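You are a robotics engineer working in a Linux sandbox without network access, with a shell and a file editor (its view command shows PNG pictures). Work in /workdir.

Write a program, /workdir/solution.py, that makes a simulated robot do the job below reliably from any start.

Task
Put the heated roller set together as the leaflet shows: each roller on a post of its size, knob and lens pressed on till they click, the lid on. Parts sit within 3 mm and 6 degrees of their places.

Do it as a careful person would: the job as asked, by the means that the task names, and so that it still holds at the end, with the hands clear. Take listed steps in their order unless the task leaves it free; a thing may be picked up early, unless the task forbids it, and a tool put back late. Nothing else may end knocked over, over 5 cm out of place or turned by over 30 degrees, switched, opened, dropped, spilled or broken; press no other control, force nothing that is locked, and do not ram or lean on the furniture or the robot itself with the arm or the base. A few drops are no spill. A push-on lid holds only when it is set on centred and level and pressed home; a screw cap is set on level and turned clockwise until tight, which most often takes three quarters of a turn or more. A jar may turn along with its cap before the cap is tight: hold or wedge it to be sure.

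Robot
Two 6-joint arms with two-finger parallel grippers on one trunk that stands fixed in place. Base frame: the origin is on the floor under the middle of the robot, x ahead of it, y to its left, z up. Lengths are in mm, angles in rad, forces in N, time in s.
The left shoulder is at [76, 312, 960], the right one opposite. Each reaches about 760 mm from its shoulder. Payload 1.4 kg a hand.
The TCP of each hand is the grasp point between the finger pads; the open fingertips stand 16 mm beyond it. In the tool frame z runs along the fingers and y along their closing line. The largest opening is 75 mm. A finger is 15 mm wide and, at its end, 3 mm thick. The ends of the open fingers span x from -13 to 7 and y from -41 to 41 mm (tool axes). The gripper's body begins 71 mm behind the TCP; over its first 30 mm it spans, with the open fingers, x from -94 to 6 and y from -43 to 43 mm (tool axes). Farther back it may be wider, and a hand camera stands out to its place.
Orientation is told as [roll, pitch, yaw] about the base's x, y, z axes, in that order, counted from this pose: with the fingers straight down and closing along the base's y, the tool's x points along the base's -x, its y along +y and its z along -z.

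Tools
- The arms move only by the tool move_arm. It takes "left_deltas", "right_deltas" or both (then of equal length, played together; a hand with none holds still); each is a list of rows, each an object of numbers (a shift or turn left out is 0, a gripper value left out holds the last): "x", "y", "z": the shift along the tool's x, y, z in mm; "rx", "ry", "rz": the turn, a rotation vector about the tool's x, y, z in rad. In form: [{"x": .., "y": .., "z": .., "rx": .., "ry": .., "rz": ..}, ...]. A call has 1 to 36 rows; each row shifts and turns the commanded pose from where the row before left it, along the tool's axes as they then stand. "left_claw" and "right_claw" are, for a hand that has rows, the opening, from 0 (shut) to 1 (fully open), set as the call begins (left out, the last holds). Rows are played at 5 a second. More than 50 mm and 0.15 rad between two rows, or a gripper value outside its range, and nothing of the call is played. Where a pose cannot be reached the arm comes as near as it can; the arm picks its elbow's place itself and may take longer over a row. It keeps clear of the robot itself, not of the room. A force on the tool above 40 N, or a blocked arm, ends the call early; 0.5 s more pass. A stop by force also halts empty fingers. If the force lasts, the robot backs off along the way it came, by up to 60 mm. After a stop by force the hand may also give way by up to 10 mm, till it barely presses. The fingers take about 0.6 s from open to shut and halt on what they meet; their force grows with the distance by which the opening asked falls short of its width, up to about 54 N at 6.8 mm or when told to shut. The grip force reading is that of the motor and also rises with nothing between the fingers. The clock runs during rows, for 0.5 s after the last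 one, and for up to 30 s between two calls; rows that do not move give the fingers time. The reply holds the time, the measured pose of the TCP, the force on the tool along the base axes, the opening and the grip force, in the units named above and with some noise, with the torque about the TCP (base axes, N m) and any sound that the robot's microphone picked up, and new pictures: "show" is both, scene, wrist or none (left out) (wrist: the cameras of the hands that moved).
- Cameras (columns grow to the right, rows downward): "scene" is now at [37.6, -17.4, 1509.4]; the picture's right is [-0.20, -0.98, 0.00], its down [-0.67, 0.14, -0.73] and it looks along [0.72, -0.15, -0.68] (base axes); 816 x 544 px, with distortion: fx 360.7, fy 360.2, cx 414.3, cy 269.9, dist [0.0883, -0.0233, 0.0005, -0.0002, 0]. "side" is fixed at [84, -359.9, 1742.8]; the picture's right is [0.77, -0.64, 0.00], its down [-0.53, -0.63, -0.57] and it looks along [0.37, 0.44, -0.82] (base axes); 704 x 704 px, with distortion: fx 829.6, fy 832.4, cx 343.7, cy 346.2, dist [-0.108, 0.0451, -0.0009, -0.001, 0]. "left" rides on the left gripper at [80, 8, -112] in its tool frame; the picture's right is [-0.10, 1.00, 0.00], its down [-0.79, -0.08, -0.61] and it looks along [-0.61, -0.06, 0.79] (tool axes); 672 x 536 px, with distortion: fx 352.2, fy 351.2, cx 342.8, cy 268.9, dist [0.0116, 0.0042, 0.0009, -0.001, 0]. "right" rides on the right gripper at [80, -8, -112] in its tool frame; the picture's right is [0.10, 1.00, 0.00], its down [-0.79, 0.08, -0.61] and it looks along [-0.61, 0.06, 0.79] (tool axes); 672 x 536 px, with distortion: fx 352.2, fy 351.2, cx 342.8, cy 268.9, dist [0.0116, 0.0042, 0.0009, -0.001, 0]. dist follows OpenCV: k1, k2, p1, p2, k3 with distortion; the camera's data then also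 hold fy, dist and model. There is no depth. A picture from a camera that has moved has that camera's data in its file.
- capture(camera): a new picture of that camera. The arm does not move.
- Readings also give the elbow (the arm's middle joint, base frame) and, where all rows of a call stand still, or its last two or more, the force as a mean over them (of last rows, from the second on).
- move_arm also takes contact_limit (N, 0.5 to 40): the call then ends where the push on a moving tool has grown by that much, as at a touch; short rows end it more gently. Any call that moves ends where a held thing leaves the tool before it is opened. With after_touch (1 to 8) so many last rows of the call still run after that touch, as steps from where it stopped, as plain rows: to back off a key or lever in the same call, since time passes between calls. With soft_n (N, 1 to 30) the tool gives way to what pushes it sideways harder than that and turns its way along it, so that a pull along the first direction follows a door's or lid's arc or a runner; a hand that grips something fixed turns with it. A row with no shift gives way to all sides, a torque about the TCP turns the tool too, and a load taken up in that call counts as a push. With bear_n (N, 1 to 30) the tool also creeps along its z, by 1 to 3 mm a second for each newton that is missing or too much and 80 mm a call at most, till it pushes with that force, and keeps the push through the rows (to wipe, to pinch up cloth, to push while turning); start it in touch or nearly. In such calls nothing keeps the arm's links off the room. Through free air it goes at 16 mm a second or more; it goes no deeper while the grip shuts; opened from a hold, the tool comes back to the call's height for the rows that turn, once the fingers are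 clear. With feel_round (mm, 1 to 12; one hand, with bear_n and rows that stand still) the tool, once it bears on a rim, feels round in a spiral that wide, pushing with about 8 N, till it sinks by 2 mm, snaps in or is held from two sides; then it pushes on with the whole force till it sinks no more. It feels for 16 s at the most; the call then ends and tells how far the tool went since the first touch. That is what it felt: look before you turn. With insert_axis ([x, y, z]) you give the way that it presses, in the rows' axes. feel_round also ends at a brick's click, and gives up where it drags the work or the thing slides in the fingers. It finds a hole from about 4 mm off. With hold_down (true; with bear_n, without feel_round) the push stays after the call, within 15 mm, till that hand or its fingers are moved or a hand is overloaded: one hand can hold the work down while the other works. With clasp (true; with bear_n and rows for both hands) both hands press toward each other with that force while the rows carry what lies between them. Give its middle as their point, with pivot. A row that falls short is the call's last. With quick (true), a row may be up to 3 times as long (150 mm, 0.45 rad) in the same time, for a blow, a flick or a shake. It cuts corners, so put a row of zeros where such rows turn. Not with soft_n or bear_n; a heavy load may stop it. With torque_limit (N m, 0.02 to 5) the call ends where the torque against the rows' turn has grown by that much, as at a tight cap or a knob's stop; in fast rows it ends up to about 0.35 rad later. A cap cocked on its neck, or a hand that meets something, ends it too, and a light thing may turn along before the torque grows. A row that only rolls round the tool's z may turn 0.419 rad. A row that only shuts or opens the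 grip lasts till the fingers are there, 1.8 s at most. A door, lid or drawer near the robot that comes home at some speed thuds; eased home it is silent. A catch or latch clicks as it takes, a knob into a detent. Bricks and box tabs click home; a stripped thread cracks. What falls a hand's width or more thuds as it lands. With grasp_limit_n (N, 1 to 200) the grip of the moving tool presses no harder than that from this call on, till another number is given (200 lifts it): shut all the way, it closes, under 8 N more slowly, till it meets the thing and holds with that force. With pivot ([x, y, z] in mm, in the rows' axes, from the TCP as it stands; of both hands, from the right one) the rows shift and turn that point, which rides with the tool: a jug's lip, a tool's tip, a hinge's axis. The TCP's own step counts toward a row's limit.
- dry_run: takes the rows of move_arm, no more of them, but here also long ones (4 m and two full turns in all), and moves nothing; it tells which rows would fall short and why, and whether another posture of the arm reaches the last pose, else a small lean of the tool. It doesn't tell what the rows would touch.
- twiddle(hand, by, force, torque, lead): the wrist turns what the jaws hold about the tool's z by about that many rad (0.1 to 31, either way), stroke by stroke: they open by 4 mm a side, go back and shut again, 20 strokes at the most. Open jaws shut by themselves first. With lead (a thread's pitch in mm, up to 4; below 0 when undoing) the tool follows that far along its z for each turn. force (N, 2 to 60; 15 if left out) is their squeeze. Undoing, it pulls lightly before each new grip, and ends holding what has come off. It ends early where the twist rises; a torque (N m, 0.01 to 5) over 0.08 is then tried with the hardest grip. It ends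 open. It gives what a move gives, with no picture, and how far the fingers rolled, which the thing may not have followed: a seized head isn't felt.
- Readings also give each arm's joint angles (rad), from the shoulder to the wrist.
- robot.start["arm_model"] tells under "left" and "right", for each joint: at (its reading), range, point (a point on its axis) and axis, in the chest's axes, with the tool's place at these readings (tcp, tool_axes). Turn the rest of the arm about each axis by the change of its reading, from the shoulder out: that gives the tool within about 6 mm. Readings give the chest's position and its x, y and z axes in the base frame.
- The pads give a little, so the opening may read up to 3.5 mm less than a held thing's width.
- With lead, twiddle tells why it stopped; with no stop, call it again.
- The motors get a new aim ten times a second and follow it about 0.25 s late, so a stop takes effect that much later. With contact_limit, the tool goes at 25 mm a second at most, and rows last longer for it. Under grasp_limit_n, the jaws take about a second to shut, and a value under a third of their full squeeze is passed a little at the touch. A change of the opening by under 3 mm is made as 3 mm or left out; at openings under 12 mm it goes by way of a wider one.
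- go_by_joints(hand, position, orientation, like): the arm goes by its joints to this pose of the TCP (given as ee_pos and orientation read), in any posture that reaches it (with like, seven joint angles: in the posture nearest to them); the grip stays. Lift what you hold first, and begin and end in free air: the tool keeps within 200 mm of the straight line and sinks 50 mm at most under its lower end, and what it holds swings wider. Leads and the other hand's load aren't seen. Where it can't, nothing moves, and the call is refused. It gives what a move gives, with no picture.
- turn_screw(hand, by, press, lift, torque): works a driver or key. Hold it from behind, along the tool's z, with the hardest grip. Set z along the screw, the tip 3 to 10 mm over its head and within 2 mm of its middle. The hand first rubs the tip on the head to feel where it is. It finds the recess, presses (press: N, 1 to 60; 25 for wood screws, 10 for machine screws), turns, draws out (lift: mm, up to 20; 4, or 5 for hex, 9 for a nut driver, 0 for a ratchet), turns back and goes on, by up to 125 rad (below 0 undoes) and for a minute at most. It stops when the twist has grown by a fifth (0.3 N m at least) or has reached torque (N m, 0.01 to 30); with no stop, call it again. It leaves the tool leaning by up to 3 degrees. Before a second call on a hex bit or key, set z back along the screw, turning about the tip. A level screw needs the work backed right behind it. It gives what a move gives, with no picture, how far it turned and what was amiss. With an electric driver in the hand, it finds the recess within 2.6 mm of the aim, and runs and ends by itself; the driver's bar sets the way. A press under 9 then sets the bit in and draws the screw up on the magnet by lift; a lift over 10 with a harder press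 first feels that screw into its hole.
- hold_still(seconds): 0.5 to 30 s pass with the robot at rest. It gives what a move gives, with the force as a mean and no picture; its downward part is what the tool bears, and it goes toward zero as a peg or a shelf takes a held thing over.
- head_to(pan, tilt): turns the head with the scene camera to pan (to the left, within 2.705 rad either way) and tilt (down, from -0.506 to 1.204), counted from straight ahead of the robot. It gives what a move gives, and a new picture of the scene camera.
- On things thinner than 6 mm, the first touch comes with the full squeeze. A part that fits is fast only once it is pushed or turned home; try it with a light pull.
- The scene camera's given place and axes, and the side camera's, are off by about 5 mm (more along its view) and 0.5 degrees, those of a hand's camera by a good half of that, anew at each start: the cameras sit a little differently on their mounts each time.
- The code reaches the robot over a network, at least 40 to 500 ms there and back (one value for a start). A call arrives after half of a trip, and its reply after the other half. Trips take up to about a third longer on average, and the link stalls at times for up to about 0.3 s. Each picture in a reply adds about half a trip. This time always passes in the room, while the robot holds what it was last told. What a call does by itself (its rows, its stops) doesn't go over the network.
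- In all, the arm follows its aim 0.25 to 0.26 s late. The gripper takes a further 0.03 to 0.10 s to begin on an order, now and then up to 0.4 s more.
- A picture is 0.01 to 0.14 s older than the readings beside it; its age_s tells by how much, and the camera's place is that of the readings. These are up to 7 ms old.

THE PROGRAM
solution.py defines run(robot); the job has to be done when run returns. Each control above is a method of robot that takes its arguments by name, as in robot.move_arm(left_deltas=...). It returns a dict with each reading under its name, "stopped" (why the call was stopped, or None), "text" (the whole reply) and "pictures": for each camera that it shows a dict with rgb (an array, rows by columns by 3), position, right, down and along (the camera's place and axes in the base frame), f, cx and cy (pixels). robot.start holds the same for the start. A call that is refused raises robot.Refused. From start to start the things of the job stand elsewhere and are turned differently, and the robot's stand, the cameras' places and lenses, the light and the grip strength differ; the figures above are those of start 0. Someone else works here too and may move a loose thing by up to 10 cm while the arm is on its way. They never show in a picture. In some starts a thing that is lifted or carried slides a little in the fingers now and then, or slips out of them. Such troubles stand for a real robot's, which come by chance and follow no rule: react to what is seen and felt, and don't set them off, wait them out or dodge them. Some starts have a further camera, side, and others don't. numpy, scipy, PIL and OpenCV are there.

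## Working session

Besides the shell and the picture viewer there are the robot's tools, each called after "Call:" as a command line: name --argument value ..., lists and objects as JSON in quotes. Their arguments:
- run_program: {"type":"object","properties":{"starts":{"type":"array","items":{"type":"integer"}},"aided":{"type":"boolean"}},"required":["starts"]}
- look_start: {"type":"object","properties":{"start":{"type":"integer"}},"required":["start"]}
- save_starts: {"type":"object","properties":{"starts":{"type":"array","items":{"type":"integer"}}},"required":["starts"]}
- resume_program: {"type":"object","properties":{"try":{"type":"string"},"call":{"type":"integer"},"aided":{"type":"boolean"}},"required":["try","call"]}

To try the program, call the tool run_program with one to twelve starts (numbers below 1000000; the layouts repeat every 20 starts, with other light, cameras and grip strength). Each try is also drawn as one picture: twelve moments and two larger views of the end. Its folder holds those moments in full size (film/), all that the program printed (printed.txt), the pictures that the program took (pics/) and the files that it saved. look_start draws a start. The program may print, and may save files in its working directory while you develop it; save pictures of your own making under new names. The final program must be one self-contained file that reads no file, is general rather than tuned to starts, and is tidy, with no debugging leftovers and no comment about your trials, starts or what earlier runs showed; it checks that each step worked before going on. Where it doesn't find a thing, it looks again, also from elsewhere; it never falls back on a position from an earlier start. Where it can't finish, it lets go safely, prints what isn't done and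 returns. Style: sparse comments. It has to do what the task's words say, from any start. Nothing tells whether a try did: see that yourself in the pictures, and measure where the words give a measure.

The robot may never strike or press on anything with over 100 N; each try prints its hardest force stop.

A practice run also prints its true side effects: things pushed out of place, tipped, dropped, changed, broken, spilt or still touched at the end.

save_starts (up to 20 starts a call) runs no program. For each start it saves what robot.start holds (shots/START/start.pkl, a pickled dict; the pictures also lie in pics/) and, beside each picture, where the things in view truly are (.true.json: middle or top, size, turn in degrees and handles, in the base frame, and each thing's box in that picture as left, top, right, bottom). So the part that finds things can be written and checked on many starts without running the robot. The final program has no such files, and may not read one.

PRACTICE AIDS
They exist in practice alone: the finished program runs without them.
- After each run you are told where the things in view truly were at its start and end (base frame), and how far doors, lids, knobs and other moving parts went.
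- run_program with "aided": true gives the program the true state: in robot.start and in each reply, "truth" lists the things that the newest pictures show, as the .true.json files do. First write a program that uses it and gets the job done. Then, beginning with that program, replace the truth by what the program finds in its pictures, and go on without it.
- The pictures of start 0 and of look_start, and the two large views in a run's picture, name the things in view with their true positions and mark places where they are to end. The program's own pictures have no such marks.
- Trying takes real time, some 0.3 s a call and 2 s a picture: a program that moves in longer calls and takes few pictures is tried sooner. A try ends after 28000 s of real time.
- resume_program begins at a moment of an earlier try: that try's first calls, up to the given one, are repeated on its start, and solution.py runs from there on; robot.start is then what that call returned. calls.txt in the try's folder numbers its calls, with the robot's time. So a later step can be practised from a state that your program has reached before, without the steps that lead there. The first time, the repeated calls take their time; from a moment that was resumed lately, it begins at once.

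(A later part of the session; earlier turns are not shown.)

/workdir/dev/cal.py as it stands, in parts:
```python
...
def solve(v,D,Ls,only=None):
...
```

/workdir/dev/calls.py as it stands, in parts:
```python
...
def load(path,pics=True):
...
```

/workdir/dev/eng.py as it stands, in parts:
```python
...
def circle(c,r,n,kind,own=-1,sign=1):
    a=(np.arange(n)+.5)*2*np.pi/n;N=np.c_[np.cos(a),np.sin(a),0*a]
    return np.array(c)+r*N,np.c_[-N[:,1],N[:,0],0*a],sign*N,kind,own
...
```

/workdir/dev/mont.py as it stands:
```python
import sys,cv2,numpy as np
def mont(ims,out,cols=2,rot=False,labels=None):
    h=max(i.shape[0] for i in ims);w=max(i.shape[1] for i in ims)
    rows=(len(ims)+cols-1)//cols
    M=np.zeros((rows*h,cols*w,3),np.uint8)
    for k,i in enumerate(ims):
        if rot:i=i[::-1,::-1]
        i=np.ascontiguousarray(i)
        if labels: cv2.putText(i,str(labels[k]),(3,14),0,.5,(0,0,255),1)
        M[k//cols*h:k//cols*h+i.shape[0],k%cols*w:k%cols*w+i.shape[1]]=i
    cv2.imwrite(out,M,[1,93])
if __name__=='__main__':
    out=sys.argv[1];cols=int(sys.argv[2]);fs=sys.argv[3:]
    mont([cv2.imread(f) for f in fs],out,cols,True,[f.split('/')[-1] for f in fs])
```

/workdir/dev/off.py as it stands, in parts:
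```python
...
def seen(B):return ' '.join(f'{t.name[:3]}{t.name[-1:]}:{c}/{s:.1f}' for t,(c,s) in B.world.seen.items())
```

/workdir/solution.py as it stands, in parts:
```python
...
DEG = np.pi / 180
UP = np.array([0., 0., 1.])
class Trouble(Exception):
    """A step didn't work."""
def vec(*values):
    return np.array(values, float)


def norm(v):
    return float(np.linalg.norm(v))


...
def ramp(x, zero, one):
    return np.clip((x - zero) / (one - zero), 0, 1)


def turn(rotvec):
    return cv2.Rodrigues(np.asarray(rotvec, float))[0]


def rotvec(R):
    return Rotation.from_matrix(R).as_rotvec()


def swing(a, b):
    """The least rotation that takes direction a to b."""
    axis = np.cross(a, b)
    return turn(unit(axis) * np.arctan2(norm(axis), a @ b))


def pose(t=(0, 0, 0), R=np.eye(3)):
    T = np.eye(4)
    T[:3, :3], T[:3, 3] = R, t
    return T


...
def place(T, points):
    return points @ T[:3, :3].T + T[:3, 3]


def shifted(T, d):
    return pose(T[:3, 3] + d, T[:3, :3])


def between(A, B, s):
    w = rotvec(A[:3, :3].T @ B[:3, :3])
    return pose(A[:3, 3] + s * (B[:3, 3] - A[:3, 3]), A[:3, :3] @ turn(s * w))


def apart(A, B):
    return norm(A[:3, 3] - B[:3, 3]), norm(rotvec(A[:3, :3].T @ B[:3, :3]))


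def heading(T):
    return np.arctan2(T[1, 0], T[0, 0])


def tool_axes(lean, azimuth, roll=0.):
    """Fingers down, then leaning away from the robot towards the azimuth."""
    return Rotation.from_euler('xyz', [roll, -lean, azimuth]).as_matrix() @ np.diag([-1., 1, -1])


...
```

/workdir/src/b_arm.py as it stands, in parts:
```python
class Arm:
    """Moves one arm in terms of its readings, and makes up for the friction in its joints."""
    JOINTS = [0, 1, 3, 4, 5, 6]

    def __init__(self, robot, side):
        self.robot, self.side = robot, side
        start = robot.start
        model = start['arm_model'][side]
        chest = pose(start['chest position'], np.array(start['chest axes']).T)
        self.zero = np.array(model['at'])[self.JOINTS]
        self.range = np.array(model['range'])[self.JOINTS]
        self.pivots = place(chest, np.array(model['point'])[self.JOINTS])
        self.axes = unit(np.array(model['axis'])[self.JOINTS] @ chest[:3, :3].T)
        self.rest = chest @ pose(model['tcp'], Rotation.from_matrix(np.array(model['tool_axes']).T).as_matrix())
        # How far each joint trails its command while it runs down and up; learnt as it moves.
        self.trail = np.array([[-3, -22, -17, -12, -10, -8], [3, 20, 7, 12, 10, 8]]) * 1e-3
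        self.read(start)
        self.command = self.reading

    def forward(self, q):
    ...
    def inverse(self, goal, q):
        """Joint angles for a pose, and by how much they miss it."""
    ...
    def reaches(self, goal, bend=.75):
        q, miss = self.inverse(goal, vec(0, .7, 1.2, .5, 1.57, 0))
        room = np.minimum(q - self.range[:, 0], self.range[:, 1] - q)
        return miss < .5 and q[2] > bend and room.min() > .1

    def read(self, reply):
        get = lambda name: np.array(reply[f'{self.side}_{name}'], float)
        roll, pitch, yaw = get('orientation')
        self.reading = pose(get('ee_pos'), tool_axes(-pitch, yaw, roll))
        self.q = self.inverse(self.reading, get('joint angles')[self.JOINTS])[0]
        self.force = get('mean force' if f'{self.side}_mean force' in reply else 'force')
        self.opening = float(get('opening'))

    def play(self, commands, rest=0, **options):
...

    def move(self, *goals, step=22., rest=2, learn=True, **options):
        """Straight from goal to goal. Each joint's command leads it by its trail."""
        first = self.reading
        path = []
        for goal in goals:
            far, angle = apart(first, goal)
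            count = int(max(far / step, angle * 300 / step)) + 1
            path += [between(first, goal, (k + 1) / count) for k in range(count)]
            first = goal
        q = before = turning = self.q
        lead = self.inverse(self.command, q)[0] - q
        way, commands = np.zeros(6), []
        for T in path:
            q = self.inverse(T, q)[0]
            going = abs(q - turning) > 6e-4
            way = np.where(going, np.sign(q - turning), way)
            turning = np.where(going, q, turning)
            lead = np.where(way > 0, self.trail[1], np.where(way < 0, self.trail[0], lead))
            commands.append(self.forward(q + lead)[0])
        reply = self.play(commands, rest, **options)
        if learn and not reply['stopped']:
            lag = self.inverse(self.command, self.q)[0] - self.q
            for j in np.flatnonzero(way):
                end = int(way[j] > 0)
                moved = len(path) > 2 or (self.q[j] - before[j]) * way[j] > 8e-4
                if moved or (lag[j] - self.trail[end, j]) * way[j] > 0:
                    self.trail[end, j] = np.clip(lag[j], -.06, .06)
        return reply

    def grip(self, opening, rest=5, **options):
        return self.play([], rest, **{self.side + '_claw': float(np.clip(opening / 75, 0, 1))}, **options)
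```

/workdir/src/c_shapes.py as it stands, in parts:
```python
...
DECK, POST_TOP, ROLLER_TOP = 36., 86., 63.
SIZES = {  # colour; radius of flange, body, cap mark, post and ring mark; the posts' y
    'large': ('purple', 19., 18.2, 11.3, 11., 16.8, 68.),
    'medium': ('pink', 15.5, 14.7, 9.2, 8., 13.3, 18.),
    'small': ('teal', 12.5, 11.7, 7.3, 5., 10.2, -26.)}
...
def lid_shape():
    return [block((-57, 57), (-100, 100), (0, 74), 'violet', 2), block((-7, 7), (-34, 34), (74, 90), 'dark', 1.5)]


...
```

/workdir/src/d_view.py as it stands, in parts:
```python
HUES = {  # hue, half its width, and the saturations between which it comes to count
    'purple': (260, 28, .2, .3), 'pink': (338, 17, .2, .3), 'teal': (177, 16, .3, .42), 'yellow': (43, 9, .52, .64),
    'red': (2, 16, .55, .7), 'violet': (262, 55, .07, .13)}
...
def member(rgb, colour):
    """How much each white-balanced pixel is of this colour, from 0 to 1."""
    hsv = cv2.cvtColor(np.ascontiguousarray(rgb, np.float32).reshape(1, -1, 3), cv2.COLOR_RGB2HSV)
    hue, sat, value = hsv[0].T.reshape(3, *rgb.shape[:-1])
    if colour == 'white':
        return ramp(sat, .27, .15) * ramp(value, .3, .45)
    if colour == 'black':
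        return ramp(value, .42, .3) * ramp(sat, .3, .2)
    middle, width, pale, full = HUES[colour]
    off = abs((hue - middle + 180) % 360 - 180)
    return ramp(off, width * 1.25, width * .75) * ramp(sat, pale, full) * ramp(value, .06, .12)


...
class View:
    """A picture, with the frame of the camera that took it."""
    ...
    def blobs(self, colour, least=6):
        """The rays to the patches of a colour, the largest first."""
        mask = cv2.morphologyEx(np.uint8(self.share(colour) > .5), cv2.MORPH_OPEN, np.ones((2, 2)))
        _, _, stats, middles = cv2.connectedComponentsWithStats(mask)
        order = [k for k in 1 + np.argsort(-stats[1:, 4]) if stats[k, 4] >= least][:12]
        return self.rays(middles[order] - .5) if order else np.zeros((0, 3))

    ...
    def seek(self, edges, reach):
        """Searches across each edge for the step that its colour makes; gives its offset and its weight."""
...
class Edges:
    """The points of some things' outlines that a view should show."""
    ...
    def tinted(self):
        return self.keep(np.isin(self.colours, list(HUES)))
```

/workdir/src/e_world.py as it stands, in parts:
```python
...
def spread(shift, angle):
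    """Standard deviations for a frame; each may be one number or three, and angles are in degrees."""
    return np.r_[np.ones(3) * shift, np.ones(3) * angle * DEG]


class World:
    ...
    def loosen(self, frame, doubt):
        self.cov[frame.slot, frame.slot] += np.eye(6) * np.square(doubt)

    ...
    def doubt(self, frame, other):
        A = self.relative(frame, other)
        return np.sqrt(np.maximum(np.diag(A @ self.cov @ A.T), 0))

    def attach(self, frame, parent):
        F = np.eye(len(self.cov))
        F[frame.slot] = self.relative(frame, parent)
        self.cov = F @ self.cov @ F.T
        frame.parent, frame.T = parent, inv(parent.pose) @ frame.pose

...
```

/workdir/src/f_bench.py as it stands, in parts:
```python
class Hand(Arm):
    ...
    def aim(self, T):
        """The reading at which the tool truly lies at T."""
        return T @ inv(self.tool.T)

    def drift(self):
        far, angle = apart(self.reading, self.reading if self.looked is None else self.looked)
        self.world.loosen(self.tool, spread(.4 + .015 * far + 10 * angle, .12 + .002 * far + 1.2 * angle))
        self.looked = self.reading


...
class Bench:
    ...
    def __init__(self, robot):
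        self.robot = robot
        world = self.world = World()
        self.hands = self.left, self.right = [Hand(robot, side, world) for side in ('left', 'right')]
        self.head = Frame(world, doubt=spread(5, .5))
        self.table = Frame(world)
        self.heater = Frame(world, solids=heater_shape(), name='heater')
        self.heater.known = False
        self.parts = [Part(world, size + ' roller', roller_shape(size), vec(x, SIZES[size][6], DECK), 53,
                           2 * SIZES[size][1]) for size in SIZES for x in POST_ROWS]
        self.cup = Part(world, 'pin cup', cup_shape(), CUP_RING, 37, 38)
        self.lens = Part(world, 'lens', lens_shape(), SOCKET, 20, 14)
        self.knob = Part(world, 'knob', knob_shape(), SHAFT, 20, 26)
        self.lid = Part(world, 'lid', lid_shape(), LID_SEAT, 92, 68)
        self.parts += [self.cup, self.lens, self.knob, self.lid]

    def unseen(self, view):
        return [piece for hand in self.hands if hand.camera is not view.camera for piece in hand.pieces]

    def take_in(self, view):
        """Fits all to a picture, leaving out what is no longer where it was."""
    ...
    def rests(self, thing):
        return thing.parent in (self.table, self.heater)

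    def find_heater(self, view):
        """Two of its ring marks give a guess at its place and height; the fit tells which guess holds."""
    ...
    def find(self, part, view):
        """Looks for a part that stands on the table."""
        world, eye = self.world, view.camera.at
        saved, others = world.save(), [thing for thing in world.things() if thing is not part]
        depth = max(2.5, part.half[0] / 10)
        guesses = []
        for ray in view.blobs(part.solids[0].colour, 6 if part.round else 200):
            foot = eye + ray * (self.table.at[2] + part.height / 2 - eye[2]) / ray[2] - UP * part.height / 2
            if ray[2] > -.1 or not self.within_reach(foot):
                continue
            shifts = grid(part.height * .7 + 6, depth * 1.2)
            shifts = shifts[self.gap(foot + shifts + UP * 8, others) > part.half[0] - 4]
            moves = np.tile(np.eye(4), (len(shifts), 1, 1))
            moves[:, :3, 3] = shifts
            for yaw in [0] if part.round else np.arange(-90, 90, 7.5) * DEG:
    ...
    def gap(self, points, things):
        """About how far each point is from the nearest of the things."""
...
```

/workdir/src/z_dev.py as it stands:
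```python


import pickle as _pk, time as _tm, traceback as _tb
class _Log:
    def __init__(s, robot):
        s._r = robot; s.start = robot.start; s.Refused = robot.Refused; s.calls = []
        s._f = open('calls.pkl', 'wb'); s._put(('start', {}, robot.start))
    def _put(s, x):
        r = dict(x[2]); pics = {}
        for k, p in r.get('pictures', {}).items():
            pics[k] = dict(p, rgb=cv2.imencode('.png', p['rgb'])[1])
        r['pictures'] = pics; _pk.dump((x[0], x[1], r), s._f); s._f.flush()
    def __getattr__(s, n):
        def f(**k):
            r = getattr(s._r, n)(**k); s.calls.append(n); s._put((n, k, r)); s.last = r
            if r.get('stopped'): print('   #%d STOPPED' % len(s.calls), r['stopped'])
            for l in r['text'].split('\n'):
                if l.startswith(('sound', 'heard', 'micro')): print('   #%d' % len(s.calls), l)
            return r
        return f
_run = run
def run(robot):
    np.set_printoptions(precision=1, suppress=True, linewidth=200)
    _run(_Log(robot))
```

```bash
cd /workdir/src; python3 - <<'E'
s=open('b_arm.py').read()
i=s.index('    def move(self');j=s.index('    def grip(self')
s=s[:i]+'''    def lead(self):
        return self.inverse(self.command, self.q)[0] - self.q

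    def move(self, *goals, step=22., rest=2, learn=True, **options):
        """Straight from goal to goal. Each joint's command leads it by its trail."""
        first, path = self.reading, []
        for goal in goals:
            far, angle = apart(first, goal)
            count = int(max(far / step, angle * 300 / step)) + 1
            path += [between(first, goal, (k + 1) / count) for k in range(count)]
            first = goal
        q = before = turning = self.q
        lead, way, commands = self.lead(), np.zeros(6), []
        for T in path:
            q = self.inverse(T, q)[0]
            going = abs(q - turning) > self.GRAIN
            way = np.where(going, np.sign(q - turning), way)
            turning = np.where(going, q, turning)
            lead = np.where(way > 0, self.trail[1], np.where(way < 0, self.trail[0], lead))
            commands.append(self.forward(q + lead)[0])
        reply = self.play(commands, rest, **options)
        if learn and not reply['stopped']:
            self.learn(way, before)
        return reply

    def learn(self, way, before):
        lead = self.lead()
        for j in np.flatnonzero(way):
            end = int(way[j] > 0)
            if abs(self.q[j] - before[j]) > .002:
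                self.trail[end, j] += .5 * (lead[j] - self.trail[end, j])
            else:
                self.trail[end, j] += .002 * way[j]
        self.trail = np.clip(self.trail, self.TRAIL - .02, self.TRAIL + .02)

    def nudge(self, point, shift, **options):
        """Shifts a point that rides with the tool by a little: up or down with the shoulder, sideways with
        the wrist, whose short levers make the finest steps."""
        before, joints = self.q, [1, 3, 4] if shift[2] else [3, 4]
        J = self.forward(before)[1]
        J = (J[:3] + np.cross(J[3:].T, point - self.reading[:3, 3]).T)[:len(joints), joints]
        change = np.zeros(6)
        change[joints] = np.linalg.solve(J.T @ J + 300 * np.eye(len(joints)), J.T @ shift[:len(joints)])
        way = np.sign(change) * (abs(change) > .0015)
        lead = np.where(way > 0, self.trail[1], np.where(way < 0, self.trail[0], self.lead()))
        reply = self.play([self.forward(before + change * abs(way) + lead)[0]], 3, **options)
        self.learn(way, before)
        return reply

    def bear(self, force, rest=2, **options):
        """Sets the commands so far beyond where the arm stands that it pushes with this force."""
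        lead = self.forward(self.q)[1][:3].T @ force / 1000 / self.STIFFNESS
        goal = self.forward(self.q + lead + self.trail.mean(0))[0]
        count = int(apart(self.command, goal)[0] / 8) + 1
        return self.play([between(self.command, goal, (k + 1) / count) for k in range(count)], rest, **options)

'''+s[j:]
s=s.replace('''    JOINTS = [0, 1, 3, 4, 5, 6]
''','''    JOINTS = [0, 1, 3, 4, 5, 6]
    STIFFNESS = vec(80, 80, 80, 15, 10, 10)
    GRAIN = vec(1, 1, 1.5, 2, 2, 3) * 1e-3
    # How far each joint trails its command while it runs down and up.
    TRAIL = np.array([[-4, -26, -18, -12, -10, -8], [4, 27, 4, 14, 11, 8]]) * 1e-3
''')
s=s.replace('''        # How far each joint trails its command while it runs down and up; learnt as it moves.
        self.trail = np.array([[-3, -22, -17, -12, -10, -8], [3, 20, 7, 12, 10, 8]]) * 1e-3
''','''        self.trail = self.TRAIL.copy()
''')
open('b_arm.py','w').write(s)
s=open('d_view.py').read()
s=s.replace("""    hue, sat, value = hsv[0].T.reshape(3, *rgb.shape[:-1])
""","""    hue, sat, value = hsv[0].T.reshape(3, *rgb.shape[:-1])
    if colour == 'tint':
        return ramp(rgb @ np.float32([.35, -1, .65]) / (rgb.mean(-1) + .03), -.2, .2)
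""")
s=s.replace("""list(HUES)))""","""[*HUES, 'tint']))""")
open('d_view.py','w').write(s)
s=open('c_shapes.py').read()
s=s.replace("(0, 74), 'violet', 2)","(0, 74), 'tint', 2)")
open('c_shapes.py','w').write(s)
s=open('f_bench.py').read()
s=s.replace("view.blobs(part.solids[0].colour, 6 if part.round else 200)","(view.blobs(part.solids[0].colour) if part.round else view.blobs('violet', 200))")
s=s.replace("vec(x, SIZES[size][6], DECK), 53,","vec(x, SIZES[size][6], DECK), (54, 2),").replace("CUP_RING, 37, 38","CUP_RING, (36, 4), 38").replace("SOCKET, 20, 14","SOCKET, (13, 11), 14").replace("SHAFT, 20, 26","SHAFT, (12, 10), 26").replace("LID_SEAT, 92, 68","LID_SEAT, (84, 10), 68")
open('f_bench.py','w').write(s)
E
cat > g_job.py <<'E'
class Job(Bench):
    def look(self, hand, reply=None):
        """Fits the world to a picture of this hand's camera, from a reply or a new one."""
        reply = reply or hand.play([], 2, show='wrist')
        for each in self.hands:
            each.read(reply)
        hand.drift()
        view = View(reply['pictures'][hand.side], hand.camera)
        if self.heater.known:
            self.take_in(view)
            dev_look(self, hand, view, reply)  #dev
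        return view

    def clearance(self, hand, T, opening, ignore=()):
        things = [thing for thing in self.world.things() if self.rests(thing) and thing not in ignore]
        points = place(T, hand.points(opening))
        return min(self.gap(points, things).min(), points[:, 2].min() - self.table.at[2] + 3)

    def safe_lift(self, hand, goal):
        """How high the tool has to pass on its way to the goal."""
        points = hand.points(hand.opening)
        if hand.load:
            points = np.vstack([points, place(hand.load.T, hand.load.skin)])
        first, height = hand.tool.pose, -np.inf
        boxes = [place(thing.pose, solid.corners) for thing in self.world.things() if self.rests(thing)
                 for solid in thing.solids]
        for share in np.linspace(0, 1, int(apart(first, goal)[0] / 25) + 3):
            T = between(first, goal, share)
            cloud = place(T, points)
            for box in boxes:
                over = ((cloud[:, :2] > box[:, :2].min(0) - 15) & (cloud[:, :2] < box[:, :2].max(0) + 15)).all(1)
                if over.any():
                    height = max(height, T[2, 3] + box[:, 2].max() + 18 - cloud[over, 2].min())
        return height

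    def travel(self, hand, goal, **options):
        """Up, across and down."""
        first = hand.tool.pose
        height = self.safe_lift(hand, goal)
        ways = [shifted(T, UP * (height - T[2, 3])) for T in (first, goal) if T[2, 3] < height - 1]
        return hand.move(*[hand.aim(T) for T in (*ways, goal)], **options)

    def survey(self):
        hand = self.left
        view = self.look(hand, hand.move(pose((370, 130, 1010), tool_axes(24 * DEG, -12 * DEG)), rest=3, show='wrist'))
        if not self.find_heater(view):
            raise Trouble('the heater was not found')
        for part in self.parts:
            self.find(part, view)
        print('found', [(part.name, part.at) for part in self.parts if part.known], self.heater.at)  #dev

    def hold(self, part, foot, lean, azimuth):
        """The tool's pose with the pads round the part, which stands at foot."""
        R = tool_axes(lean, azimuth)
        return pose(foot + UP * part.grip[0] - R[:, 2] * part.grip[1], R)

    def best_hold(self, hand, part, foot, lean, opening, rise, yaw=None):
        radial = np.arctan2(*(foot - hand.pivots[1])[1::-1])
        if yaw is None:
            azimuths = radial + vec(0, 10, -10, 20, -20, 30, -30, 45, -45, 60, -60) * DEG
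        else:
            azimuths = [radial + (yaw - radial + np.pi / 2) % np.pi - np.pi / 2]
        best = (-np.inf, None)
        for azimuth in azimuths:
            T = self.hold(part, foot, lean, azimuth)
            room = min(self.clearance(hand, T, opening, [part]), 6)
            worth = room - abs(azimuth - radial)
            if room > 0 and worth > best[0] and all(hand.reaches(hand.aim(shifted(T, UP * z))) for z in (0, rise)):
                best = worth, azimuth
        return best

    def plan(self, hand, part, foot, yaw):
        """The lean and the two azimuths that leave most room for taking the part to foot."""
        best = (-np.inf, None)
        for lean in np.arange(20, 53, 4) * DEG:
            there = self.best_hold(hand, part, foot, lean, part.width + 6, 75, None if part.round else yaw)
            if there[1] is not None:
                here = self.best_hold(hand, part, part.at, lean, self.wide(part), 110, None if part.round else heading(part.pose))
                worth = here[0] + there[0] - 2 * lean
                if worth > best[0]:
                    best = worth, (lean, here[1], there[1])
        print('plan', part.name, hand.side, best[0], best[1] and np.array(best[1]) / DEG)  #dev
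        return best[1]

    def wide(self, part):
        return min(part.width + 22, 75)

    def pick(self, hand, part, lean, azimuth):
        world = self.world
        goal = lambda: self.hold(part, part.at, lean, azimuth if part.round else azimuth + (heading(part.pose) - azimuth + np.pi / 2) % np.pi - np.pi / 2)
        over = part.height + 30 - (goal()[2, 3] - part.at[2])
        self.look(hand, self.travel(hand, shifted(goal(), UP * over), rest=3, show='wrist', **hand.claw(self.wide(part))))
        hand.move(hand.aim(shifted(goal(), UP * (over - 8))))
        self.look(hand, hand.move(hand.aim(goal()), step=10, rest=3, show='wrist'))
        for _ in range(3):
            miss = goal()[:3, 3] - hand.tool.at
            print('  grasp miss', miss, rotvec(hand.tool.pose[:3, :3].T @ goal()[:3, :3]) / DEG)  #dev
            if norm(miss) < 2:
                break
            hand.move(hand.aim(goal()))
        hand.grip(0, rest=6)
        print('  opening', hand.opening, hand.force)  #dev
        if not part.width - 5 < hand.opening < part.width + 2:
            raise Trouble(f'the {part.name} is not in the grip')
        world.attach(part, hand.tool)
        hand.load = part
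        world.loosen(part, spread(1, 1.5))
        before = part.T  #dev
        self.look(hand, hand.move(hand.aim(shifted(hand.tool.pose, UP * 25)), step=10, rest=3, show='wrist'))
        print('  held', part.T[:3, 3], before[:3, 3], part.T[:3, 2] * 57, before[:3, 2] * 57, world.doubt(part, hand.tool) * [1, 1, 1, 57, 57, 57], hand.opening)  #dev

    def carry_pose(self, hand, part, foot, azimuth):
        """The tool's pose at which the held part stands upright at foot."""
        T = hand.tool.pose
        R = swing(part.pose[:3, 2], UP) @ T[:3, :3]
        R = turn(UP * (azimuth - np.arctan2(-R[0, 1], R[1, 1]))) @ R
        return pose(foot - R @ part.T[:3, 3], R)

    def set_down(self, hand, part, seat, azimuth, entry):
        foot = lambda z: place(self.heater.pose, seat) + UP * z
        goal = lambda z: hand.aim(self.carry_pose(hand, part, foot(z), azimuth))
        self.look(hand, self.travel(hand, self.carry_pose(hand, part, foot(entry + 20), azimuth), rest=3, show='wrist'))
        print('  hover', part.at - foot(entry + 20), part.pose[:2, 2] * 57, part.T[:3, 3])  #dev
        self.look(hand, hand.move(goal(entry + 6), step=8, rest=3, show='wrist'))
        for _ in range(5):
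            miss = foot(entry + 4) - part.at
            print('  align', -miss, part.pose[:2, 2] * 57, part.T[:3, 3], self.world.doubt(part, self.heater)[:3])  #dev
            if norm(miss[:2]) < 1:
                break
            self.look(hand, hand.nudge(part.at, miss * (1, 1, 0), show='wrist'))
        hand.nudge(part.at, foot(entry - 5) - part.at)
        print('  entered', part.at - foot(0), hand.force)  #dev
        for z in np.arange(entry - 12, -8, -10):
            hand.move(goal(z), step=6, learn=False)
            print('  down', z, part.at - foot(0), part.pose[:2, 2] * 57, hand.force)  #dev
        self.look(hand)
        print('  seated', part.at - foot(0), part.pose[:2, 2] * 57, hand.force)  #dev

    def release(self, hand, part, parent):
        hand.bear(vec(0, 0, 0))
        hand.grip(part.width + 7)
        self.world.attach(part, parent)
        self.world.loosen(part, spread(1, 1.5))
        hand.load = None
        self.look(hand, hand.move(hand.aim(shifted(hand.tool.pose, UP * 45)), step=10, rest=3, show='wrist'))
        print('  released', part.T[:3, 3] - part.seat, part.T[:2, 2] * 57)  #dev


E
python3 - <<'E'
s=open('/workdir/src/b_arm.py').read()
i=s.index('    def grip(self')
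s=s[:i]+'''    def claw(self, opening):
        return {self.side + '_claw': float(np.clip(opening / 75, 0, 1))}

    def grip(self, opening, rest=5, **options):
        return self.play([], rest, **self.claw(opening), **options)


'''
open('/workdir/src/b_arm.py','w').write(s)
s=open('/workdir/src/z_dev.py').read()
s+='''


def dev_look(B,H,v,reply):
    n=len(B.robot.calls);rgb=reply['pictures'][H.side if H else 'scene']['rgb']
    im=np.ascontiguousarray(rgb[:,:,::-1]);im=cv2.resize(im,None,fx=1.5,fy=1.5,interpolation=cv2.INTER_CUBIC)
    sk=B.unseen(v);e=Edges(v,[t for t in B.world.things() if t not in sk],sk)
    if len(e.points):
        o,s=v.seek(e,np.full(len(e.points),2.5))
        for u,oo,ss in zip(e.pixels,o,s):cv2.circle(im,tuple(((u+.5)*1.5-.5).round().astype(int).tolist()),1,(0,255,0) if ss>.1 and abs(oo)<1.2 else (0,0,255),-1)
    cv2.imwrite('o%03d.jpg'%n,im)
    with open('states.pkl','ab') as f:_pk.dump((n,H.side if H else 'scene',[(fr.name,fr.known,fr.pose,B.world.frames.index(fr.parent) if fr.parent else -1) for fr in B.world.frames]),f)
    print('    look #%d'%n,H.side[0] if H else 's',H.tool.T[:3,3] if H else '',rotvec(H.tool.T[:3,:3])/DEG if H else '',' '.join(f'{t.name[:3]}:{c}/{s:.1f}' for t,(c,s) in B.world.seen.items() if t.name))
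'''
open('/workdir/src/z_dev.py','w').write(s)
E
cat > ../dev/t3.py <<'E'
def run(robot):
    J=Job(robot);J.survey()
    for part in (J.parts[0],J.parts[4],J.cup,J.knob):
        p=J.plan(J.left,part,place(J.heater.pose,part.seat),0)
        if not p:continue
        J.pick(J.left,part,*p[:2])
        J.set_down(J.left,part,part.seat,p[2],50 if 'roller' in part.name else 10)
        if part is J.knob:
            for f in(5,10,15,20,25,30):
                J.left.bear(-UP*f);print('bear',f,part.at-place(J.heater.pose,part.seat),J.left.force)
        J.release(J.left,part,J.heater)
E
cat > ../dev/mk.sh <<'E'
#!/bin/sh
cd /workdir; cat src/[a-y]_*.py $1 src/z_dev.py > solution.py; python3 -m py_compile solution.py
E
chmod +x ../dev/mk.sh; ../dev/mk.sh dev/t3.py
```

```text
(no output)
```

Call:
run_program --starts '[3]' --aided true

```text
start 3: the program ran to its end; ended at 171 s after 65 calls; force stops 0; side effects: none; picture: runs/009_start3/film.png
truly, at the start (base frame, mm): large roller middle [503.0, 257.0, 779.0], turned 180.0 degrees; large roller middle [503.0, 187.0, 779.0], turned 180.0 degrees; medium roller middle [503.0, 119.0, 779.0], turned 180.0 degrees; medium roller middle [503.0, 55.0, 779.0], turned 180.0 degrees; small roller middle [503.0, -45.0, 779.0], turned 180.0 degrees; small roller middle [503.0, -103.0, 779.0], turned 180.0 degrees; pin cup middle [503.0, -197.0, 774.0], turned 180.0 degrees; roller lid middle [661.0, -110.0, 793.0], turned -90.0 degrees; heat knob middle [553.0, -140.0, 757.0], turned 180.0 degrees; lamp lens middle [563.0, -200.0, 758.0], turned 180.0 degrees; hair towel middle [576.0, 576.0, 763.0], its own corners [[556.0, 567.0, 745.0], [682.0, 479.0, 748.0], [667.0, 660.0, 745.0],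 [465.0, 712.0, 745.0]], 33% lying open
truly, at the end (base frame, mm): large roller middle [683.0, 226.0, 815.0], turned 179.0 degrees; large roller middle [503.0, 187.0, 779.0], turned 180.0 degrees; medium roller middle [503.0, 119.0, 779.0], turned 180.0 degrees; medium roller middle [503.0, 55.0, 779.0], turned 180.0 degrees; small roller middle [503.0, -45.0, 779.0], turned 180.0 degrees; small roller middle [681.0, 133.0, 815.0], turned -144.0 degrees; pin cup middle [503.0, -197.0, 774.0], turned 180.0 degrees; roller lid middle [661.0, -110.0, 793.0], turned -90.0 degrees; heat knob middle [569.0, 101.0, 793.0], turned -170.0 degrees; lamp lens middle [563.0, -200.0, 758.0], turned 180.0 degrees; roller heater middle [636.0, 160.0, 791.0], turned -91.0 degrees; green work board middle [575.0, 25.0, 744.0], turned -90.0 degrees; roller leaflet middle [900.0, 63.0, 873.0], turned -85.0 degrees
 [ 4.4  6.6 -1.1] [-3.9 -2.6  2. ] lar:40/0.9 sma:94/0.5 lid:62/0.8
  released [ 0.5  0.4 13.7] [-0.9  0.3]
plan pin cup left -inf None
plan knob left 3.1042792924555416 [ 52.  -32.8 -22.2]
    look #45 l [1.7 0.4 2.8] [-2.5 -2.8  2.6] sma:10/1.0 pin:102/0.6 len:32/0.8 kno:69/0.7 lid:136/0.7
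    look #47 l [2.1 0.1 1.7] [-2.7 -2.8  2.8] sma:108/0.7 pin:95/0.6 len:12/0.8 kno:70/0.3 lid:78/0.8
  grasp miss [-0.   0.5 -2.5] [ 0.3  0.4 -0.2]
  grasp miss [ 1.4  0.8 -0.8] [-0.3  0.1  0.1]
  opening 24.4 [-4.3  3.3  1.2]
    look #50 l [2.7 0.5 2.7] [-3.1 -1.9  2.6] sma:66/0.9 pin:99/0.6 len:31/0.7 kno:46/0.3 lid:121/0.6
  held [11.8  0.5 18.2] [11.4  1.4 18.5] [-45.3  -0.3 -34.7] [-44.9  -0.3 -35.1] [1.  0.8 0.4 1.2 1.3 1.5] 24.4
    look #51 l [ 2.5  4.4 -2.5] [-3.6 -2.4  2.5] hea:110/0.8 lar:60/0.3 lar:25/0.9 med:83/1.0 med:65/1.0 sma:59/0.3 kno:45/0.8 lid:139/0.6
  hover [1.7 7.8 6.1] [ 2.4 -1.4] [10.6  0.3 18.9]
    look #52 l [ 1.2  6.3 -3. ] [-4.  -2.4  2.6] hea:33/0.1 lar:29/1.0 lar:67/0.7 med:147/0.9 med:92/0.7 sma:35/0.5 kno:32/0.8 lid:108/0.3
  align [ 1.   4.  -0.8] [ 0.4 -0.6] [10.6  0.2 19. ] [0.9 0.6 0.2]
    look #53 l [ 0.8  6.4 -3. ] [-4.  -2.2  2.6] hea:38/0.2 lar:27/1.0 lar:58/0.1 med:146/0.7 med:110/0.6 sma:39/0.4 kno:29/0.8 lid:107/0.3
  align [ 0.3  0.1 -0.1] [ 0.7 -0. ] [10.5  0.2 19. ] [0.9 0.6 0.2]
  entered [ 0.5 -0.8  5.4] [-0.1  0.6  1.6]
  down -2 [1.7 0.9 0.3] [-0.3  0.3] [-0.1  0.2  2.2]
    look #56 l [ 0.2  5.6 -3.5] [-3.6 -2.2  2.6] hea:23/0.0 lar:68/0.3 med:160/1.0 med:114/0.8 sma:31/0.5 kno:21/0.4 lid:27/0.8
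  seated [1.3 0.  1.2] [-0.2  0.4] [-0.4  0.4  2.4]
bear 5 [1.4 1.1 0.6] [-0.8  0.1  3.7]
bear 10 [ 1.1  2.9 -0.9] [-0.8  0.3  8.1]
   #59 STOPPED stopped in row 8 (left hand): the arm was blocked; the commanded pose is now the measured one
bear 15 [2.3 1.7 1. ] [-2.4  0.9 14.1]
   #60 STOPPED stopped in row 22 (left hand): the arm was blocked; the commanded pose is now the measured one
   #60 heard: snap
bear 20 [ 3.1  1.6 -0.9] [-3.   0.3 17.9]
   #61 STOPPED stopped in row 27 (left hand): the arm was blocked; the commanded pose is now the measured one
bear 25 [ 1.9  2.4 -2.3] [-7.5  2.2 24.4]
   #62 STOPPED stopped in row 32 (left hand): the arm was blocked; the commanded pose is now the measured one
bear 30 [ 0.6  2.9 -2.3] [-6.1  2.5 28.9]
    look #65 l [ 0.8  3.4 -4.4] [-3.6 -2.4  2.4] hea:30/0.1 lar:33/0.9 lar:60/0.8 med:119/1.0 med:100/0.7 sma:44/0.4 kno:17/0.6 lid:115/0.6
  released [-1.2  1.7 -3.4] [-5.3  0.6]
```

```bash
cd /workdir/runs/009_start3; head -64 printed.txt; ls; python3 ../../dev/mont.py ../../v/a.jpg 2 o00[3-9].jpg o01[0-2].jpg 2>&1 | tail -1
```

```text
found [('large roller', array([499. , 264.2, 740.3])), ('large roller', array([501.3, 194. , 740.3])), ('medium roller', array([503. , 125.7, 740.4])), ('medium roller', array([505.1,  61.2, 740.3])), ('small roller', array([509.5, -98.6, 740.3])), ('small roller', array([507.8, -40. , 740.3])), ('pin cup', array([ 511.8, -193.3,  740.5])), ('lens', array([ 571. , -193.8,  740.4])), ('knob', array([ 559.7, -134. ,  740.4])), ('lid', array([667.9, -99.8, 739.9]))] [636.1 170.2 740.4]
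plan large roller left 10.324483918085443 [48.  -6.4 -6.8]
    look #2 l [ 3.5  4.2 -4.9] [-3.5 -2.   2.1] hea:91/0.6 lar:126/0.8 lar:109/0.8 med:81/0.8 lid:55/0.5
    look #4 l [ 2.9  4.5 -4.8] [-3.3 -2.   2.3] hea:15/0.3 lar:145/0.6 lar:120/0.5 med:63/0.3 lid:61/0.6
  grasp miss [-0.2  0.  -1.3] [-0.4  0.2 -0.2]
  opening 36.0 [-0.6 -0.2  1.6]
    look #6 l [ 3.9  4.3 -4.3] [-3.4 -1.9  2.4] hea:30/0.2 lar:134/0.6 lar:118/0.8 med:60/0.7 lid:55/0.6
  held [40.9  0.1 38.7] [41.2  0.  38.6] [-41.7  -0.  -38.9] [-42.5  -0.2 -38. ] [0.6 0.3 0.3 0.3 0.3 1.3] 36.0
    look #7 l [ 3.8  7.1 -2.1] [-3.2 -1.9  2.3] hea:14/0.9 lar:134/0.5
  hover [-0.6  5.9 -1.3] [ 0.2 -0. ] [40.8  0.2 38.8]
    look #8 l [ 3.1  7.1 -2.7] [-3.3 -2.   2.2] hea:41/0.9 lar:134/0.5
  align [-2.3  2.2  1.2] [0.4 0.1] [40.8  0.2 38.9] [0.5 0.4 0.4]
    look #9 l [ 3.7  7.7 -2.8] [-3.4 -2.   2.3] hea:52/0.8 lar:134/0.5
  align [-2.8 -0.9 -1.3] [0.6 0.4] [40.8  0.2 38.9] [0.4 0.4 0.3]
    look #10 l [ 3.9  7.1 -2.9] [-3.4 -2.   2.2] hea:42/0.9 lar:134/0.6
  align [ 0.1 -0.6 -0.3] [-0.2  0.3] [40.8  0.2 39. ] [0.4 0.3 0.3]
  entered [-0.   0.3 44.3] [-1.6  0.4  0.3]
  down 38 [ 0.1 -1.  41.2] [0.1 0.2] [ 4.6 -0.3 -0.1]
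  down 28 [ 0.   0.2 28.1] [-0.1 -0.1] [-0.4 -0.   0.7]
  down 18 [-0.3  0.2 20. ] [-0.1 -0.1] [0.3 0.1 0.6]
  down 8 [-0.3  0.  10.2] [ 0.  -0.1] [0.4 0.1 1. ]
  down -2 [ 0.  -0.1  0.2] [ 0.1 -0.2] [-0.   0.3  1.1]
    look #17 l [ 3.9  6.9 -3.3] [-3.4 -2.1  2.1] hea:76/0.9 lar:97/0.5
  seated [-0.3 -0.2  0.4] [ 0.1 -0.1] [-0.6  0.4  2.2]
    look #20 l [ 5.2  6.4 -2.2] [-3.4 -2.   2.2] hea:43/0.9 lar:101/1.0
  released [-0.2  0.   0.5] [-1.1  0.3]
plan small roller left 9.892354602146769 [ 52.  -53.5 -15.4]
    look #21 l [0.6 4.  4.4] [-3.8 -1.5  2.8] sma:99/1.0 sma:64/0.9 pin:70/0.9 kno:25/1.0 lid:142/0.6
    look #23 l [0.6 2.  3.5] [-3.7 -1.1  2.9] sma:122/0.6 sma:144/0.6 pin:67/0.9 kno:28/0.4 lid:117/0.7
  grasp miss [ 2.3  1.  -2.4] [-0.4 -0.4 -0.3]
  grasp miss [-0.9  1.7 -3.2] [ 0.1  0.6 -0. ]
  grasp miss [-1.   0.6 -0.6] [ 0.2  0.2 -0.1]
  opening 22.8 [-1.6  0.7  2.1]
    look #27 l [2.3 1.1 3.7] [-3.6 -1.2  3.1] sma:107/0.5 sma:102/0.6 pin:68/0.9 kno:27/1.0 lid:156/0.8
  held [43.7 -0.1 34.5] [43.6 -0.6 34.5] [-44.3   0.2 -35.9] [-45.    0.1 -35. ] [0.4 0.4 0.3 0.6 0.4 1.4] 22.8
    look #28 l [ 3.1  3.3 -3. ] [-3.8 -2.9  2.2] lar:33/0.9 sma:108/0.5 lid:47/0.6
  hover [-1.8  6.9  1.4] [-1.7  1.2] [43.7 -0.1 34.5]
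    look #29 l [ 3.7  6.3 -2.3] [-4.  -3.1  2.1] lar:55/1.0 sma:108/0.5 lid:60/0.6
  align [-0.2  5.3 -0. ] [0.1 0.1] [43.6 -0.1 34.6] [0.4 0.4 0.3]
    look #30 l [ 3.6  7.2 -2.7] [-4.2 -3.1  2.1] lar:44/1.0 sma:108/0.5 lid:63/0.7
  align [-1.1  0.9  0.2] [0.2 0.9] [43.5 -0.1 34.6] [0.4 0.4 0.3]
    look #31 l [ 3.7  7.1 -2.6] [-4.2 -3.   2.1] lar:42/0.9 sma:108/0.5 lid:65/0.8
  align [-1.3 -1.   0.3] [0.2 1.1] [43.5 -0.1 34.7] [0.4 0.4 0.3]
    look #32 l [ 3.8  6.5 -2.4] [-4.1 -3.   2.1] lar:36/0.9 sma:108/0.5 lid:63/0.8
  align [ 1.1 -1.5  2.3] [-0.4  1.2] [43.4 -0.1 34.7] [0.4 0.4 0.3]
    look #33 l [ 3.4  6.4 -2.5] [-4.1 -2.9  2. ] lar:38/0.9 sma:108/0.5 lid:63/0.8
  align [ 0.8 -1.1  2. ] [-0.3  1.1] [43.4 -0.1 34.7] [0.3 0.3 0.3]
    look #34 l [ 3.4  6.5 -2.4] [-4.  -2.8  1.9] lar:40/0.9 sma:108/0.5 lid:60/0.9
  entered [-0.6 -0.2 44.9] [-3.3  0.9  0.2]
  down 38 [ 1.4  0.4 42.4] [-0.2  0. ] [ 5.2 -0.9 -0.4]
  down 28 [ 0.5  0.2 28.3] [-0.1 -0.1] [-1.4  0.2  0.9]
  down 18 [ 0.3  0.3 20.6] [ 0.  -0.2] [ 0.4 -0.   1.2]
  down 8 [ 0.2 -0.5 15.4] [-0.1 -0. ] [-1.2  0.7  2.6]
  down -2 [ 0.2 -0.4 11.8] [-0.2 -0. ] [-2.8  1.3  4.5]
    look #41 l [ 2.4  7.2 -2.8] [-3.9 -2.6  1.9] hea:31/0.7 lar:68/0.7 sma:108/0.6 lid:53/0.8
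  seated [ 0.5  0.2 12.7] [-0.1 -0. ] [-2.9  1.1  4.3]
    look #44 l [ 4.4  6.6 -1.1] [-3.9 -2.6  2. ] lar:40/0.9 sma:94/0.5 lid:62/0.8
  released [ 0.5  0.4 13.7] [-0.9  0.3]
plan pin cup left -inf None
plan knob left 3.1042792924555416 [ 52.  -32.8 -22.2]
    look #45 l [1.7 0.4 2.8] [-2.5 -2.8  2.6] sma:10/1.0 pin:102/0.6 len:32/0.8 kno:69/0.7 lid:136/0.7
    look #47 l [2.1 0.1 1.7] [-2.7 -2.8  2.8] sma:108/0.7 pin:95/0.6 len:12/0.8 kno:70/0.3 lid:78/0.8
  grasp miss [-0.   0.5 -2.5] [ 0.3  0.4 -0.2]
  grasp miss [ 1.4  0.8 -0.8] [-0.3  0.1  0.1]
calls.pkl
calls.txt
film
film.png
o002.jpg
o004.jpg
o006.jpg
o007.jpg
o008.jpg
o009.jpg
o010.jpg
o017.jpg
o020.jpg
o021.jpg
o023.jpg
o027.jpg
o028.jpg
o029.jpg
o030.jpg
o031.jpg
o032.jpg
o033.jpg
o034.jpg
o041.jpg
o044.jpg
o045.jpg
o047.jpg
o050.jpg
o051.jpg
o052.jpg
o053.jpg
o056.jpg
o065.jpg
pics
printed.txt
solution.py
states.pkl
```

```bash
cd /workdir/runs/009_start3; cat > ../../dev/m.py <<'E'
import sys,cv2
sys.path.insert(0,'/workdir/dev')
from mont import mont
d=sys.argv[1];ns=sys.argv[2:]
ims=[cv2.imread(f'/workdir/runs/{d}/o{int(n):03d}.jpg') for n in ns]
ims=[i[:600,110:900] if i.shape[1]==1008 else i[::-1,::-1] for i in ims]
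mont(ims,'/workdir/v/a.jpg',2,True,ns)
E
python3 ../../dev/m.py 009_start3 10 17 33 41 44 53
```

```text
(no output)
```

View /workdir/v/a.jpg

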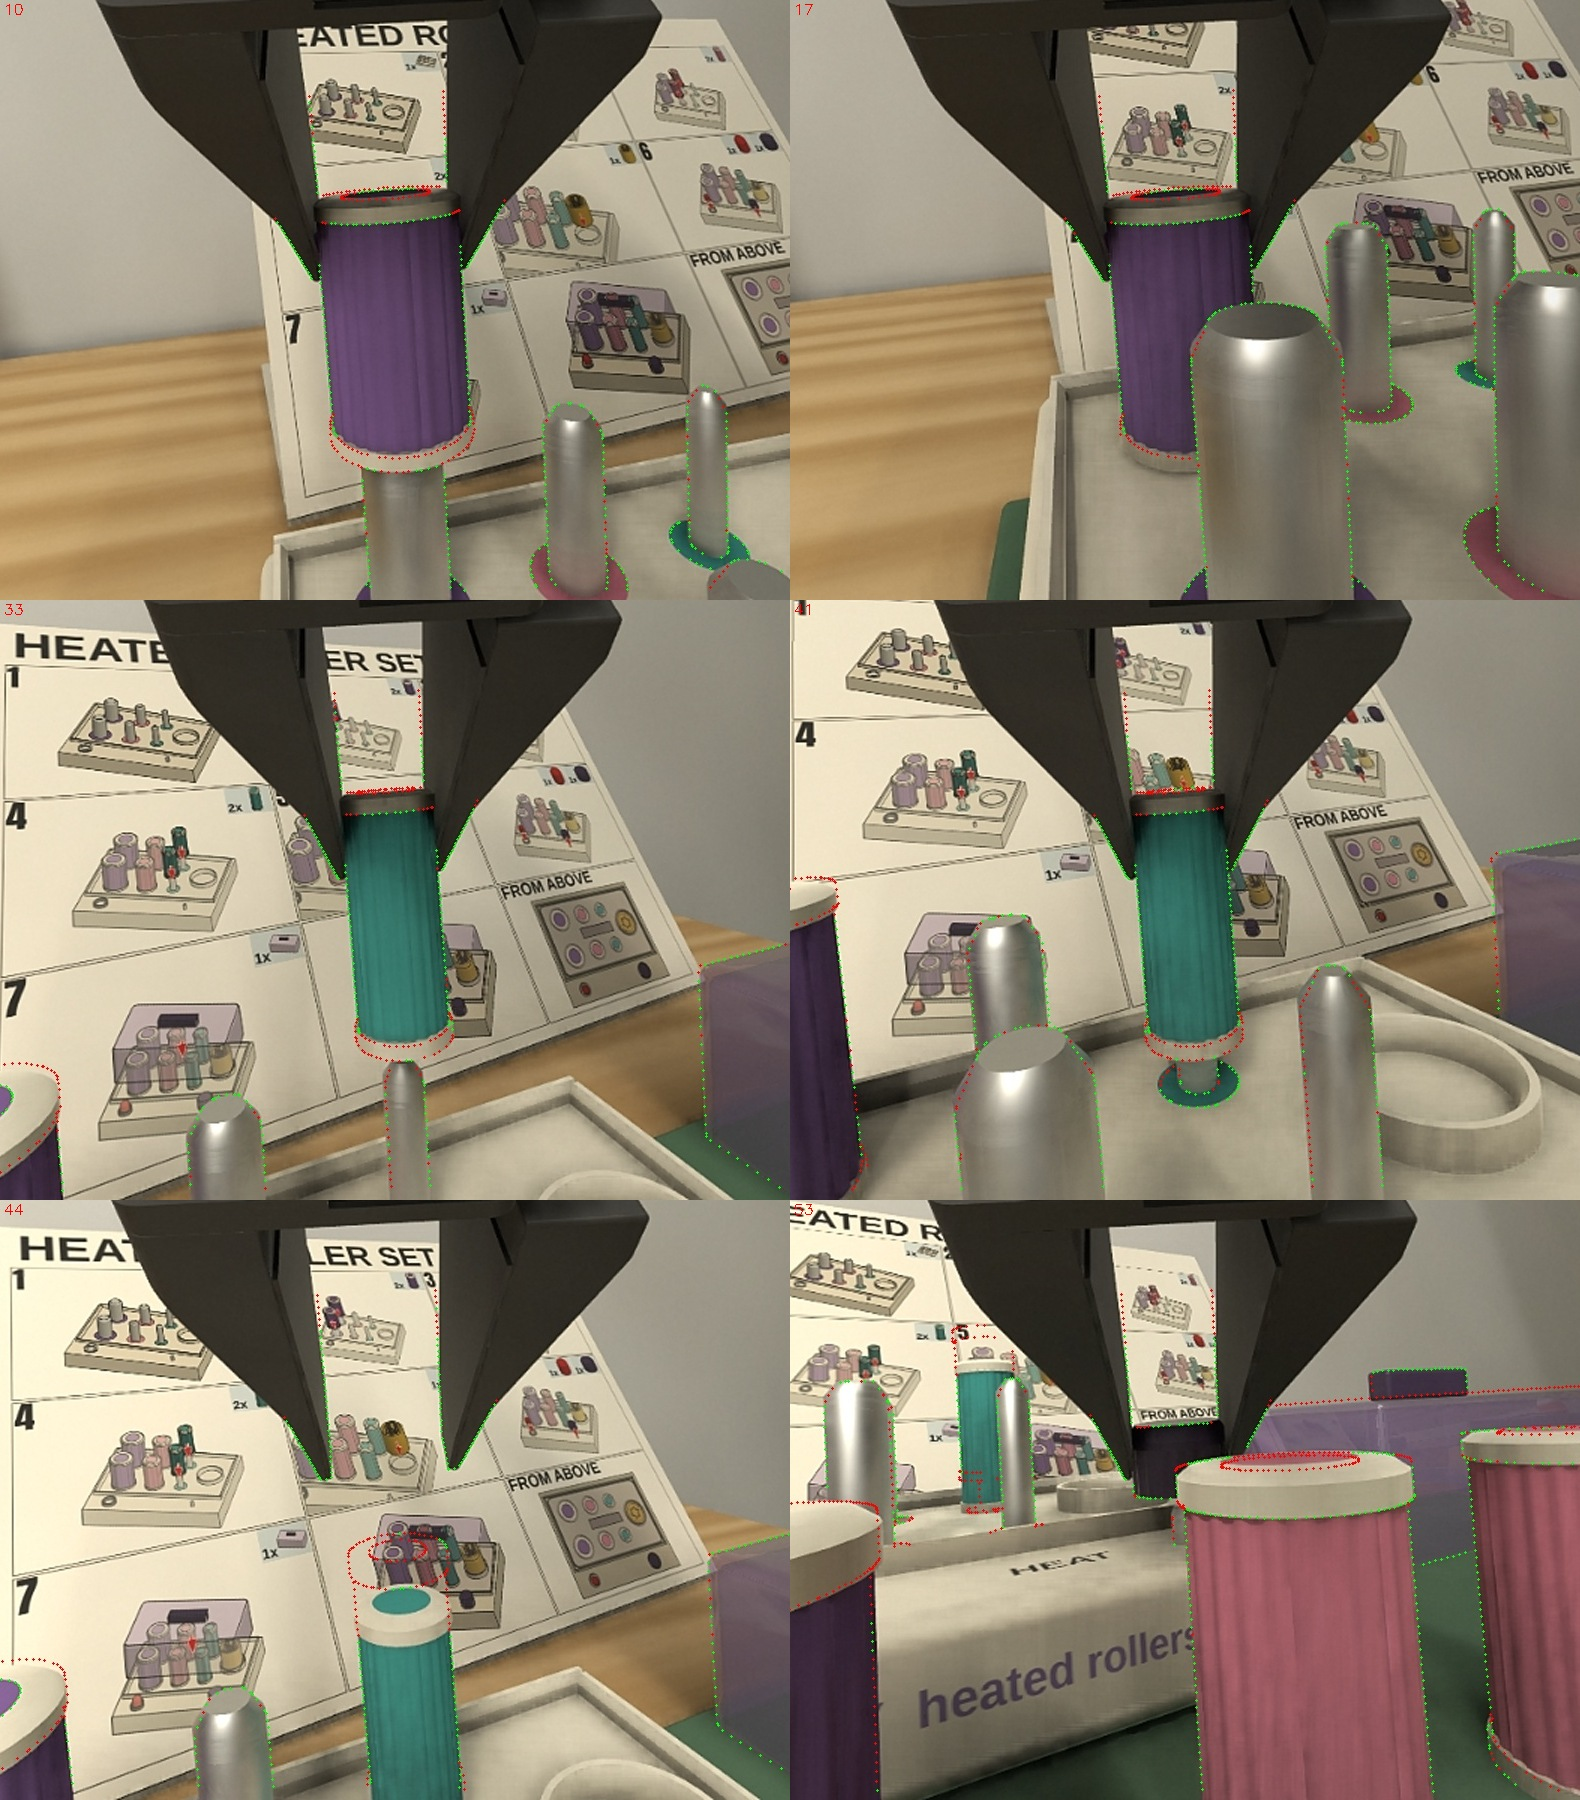

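```bash
cd /workdir/runs/009_start3; ls film pics | head -40; python3 -c "
import cv2;print(cv2.imread('film.png').shape)"; sed -n 36,46p calls.txt | cut -c1-100
```

```text
film:
00_0s.png
01_15s.png
02_28s.png
03_40s.png
04_59s.png
05_70s.png
06_87s.png
07_100s.png
08_121s.png
09_136s.png
10_152s.png
11_171s.png

pics:
000_left.json
000_left.png
000_right.json
000_right.png
000_scene.json
000_scene.png
000_side.json
000_side.png
001_left.json
001_left.png
003_left.json
003_left.png
006_left.json
006_left.png
009_left.json
009_left.png
010_left.json
010_left.png
012_left.json
012_left.png
013_left.json
013_left.png
014_left.json
014_left.png
023_left.json
(1000, 1280, 3)
36 90.3 s move_arm
37 91.9 s move_arm
38 93.4 s move_arm
39 95.0 s move_arm
40 96.6 s move_arm
41 97.6 s move_arm
42 100.1 s move_arm
43 101.8 s move_arm
44 104.1 s move_arm
45 113.8 s move_arm
46 115.3 s move_arm
```

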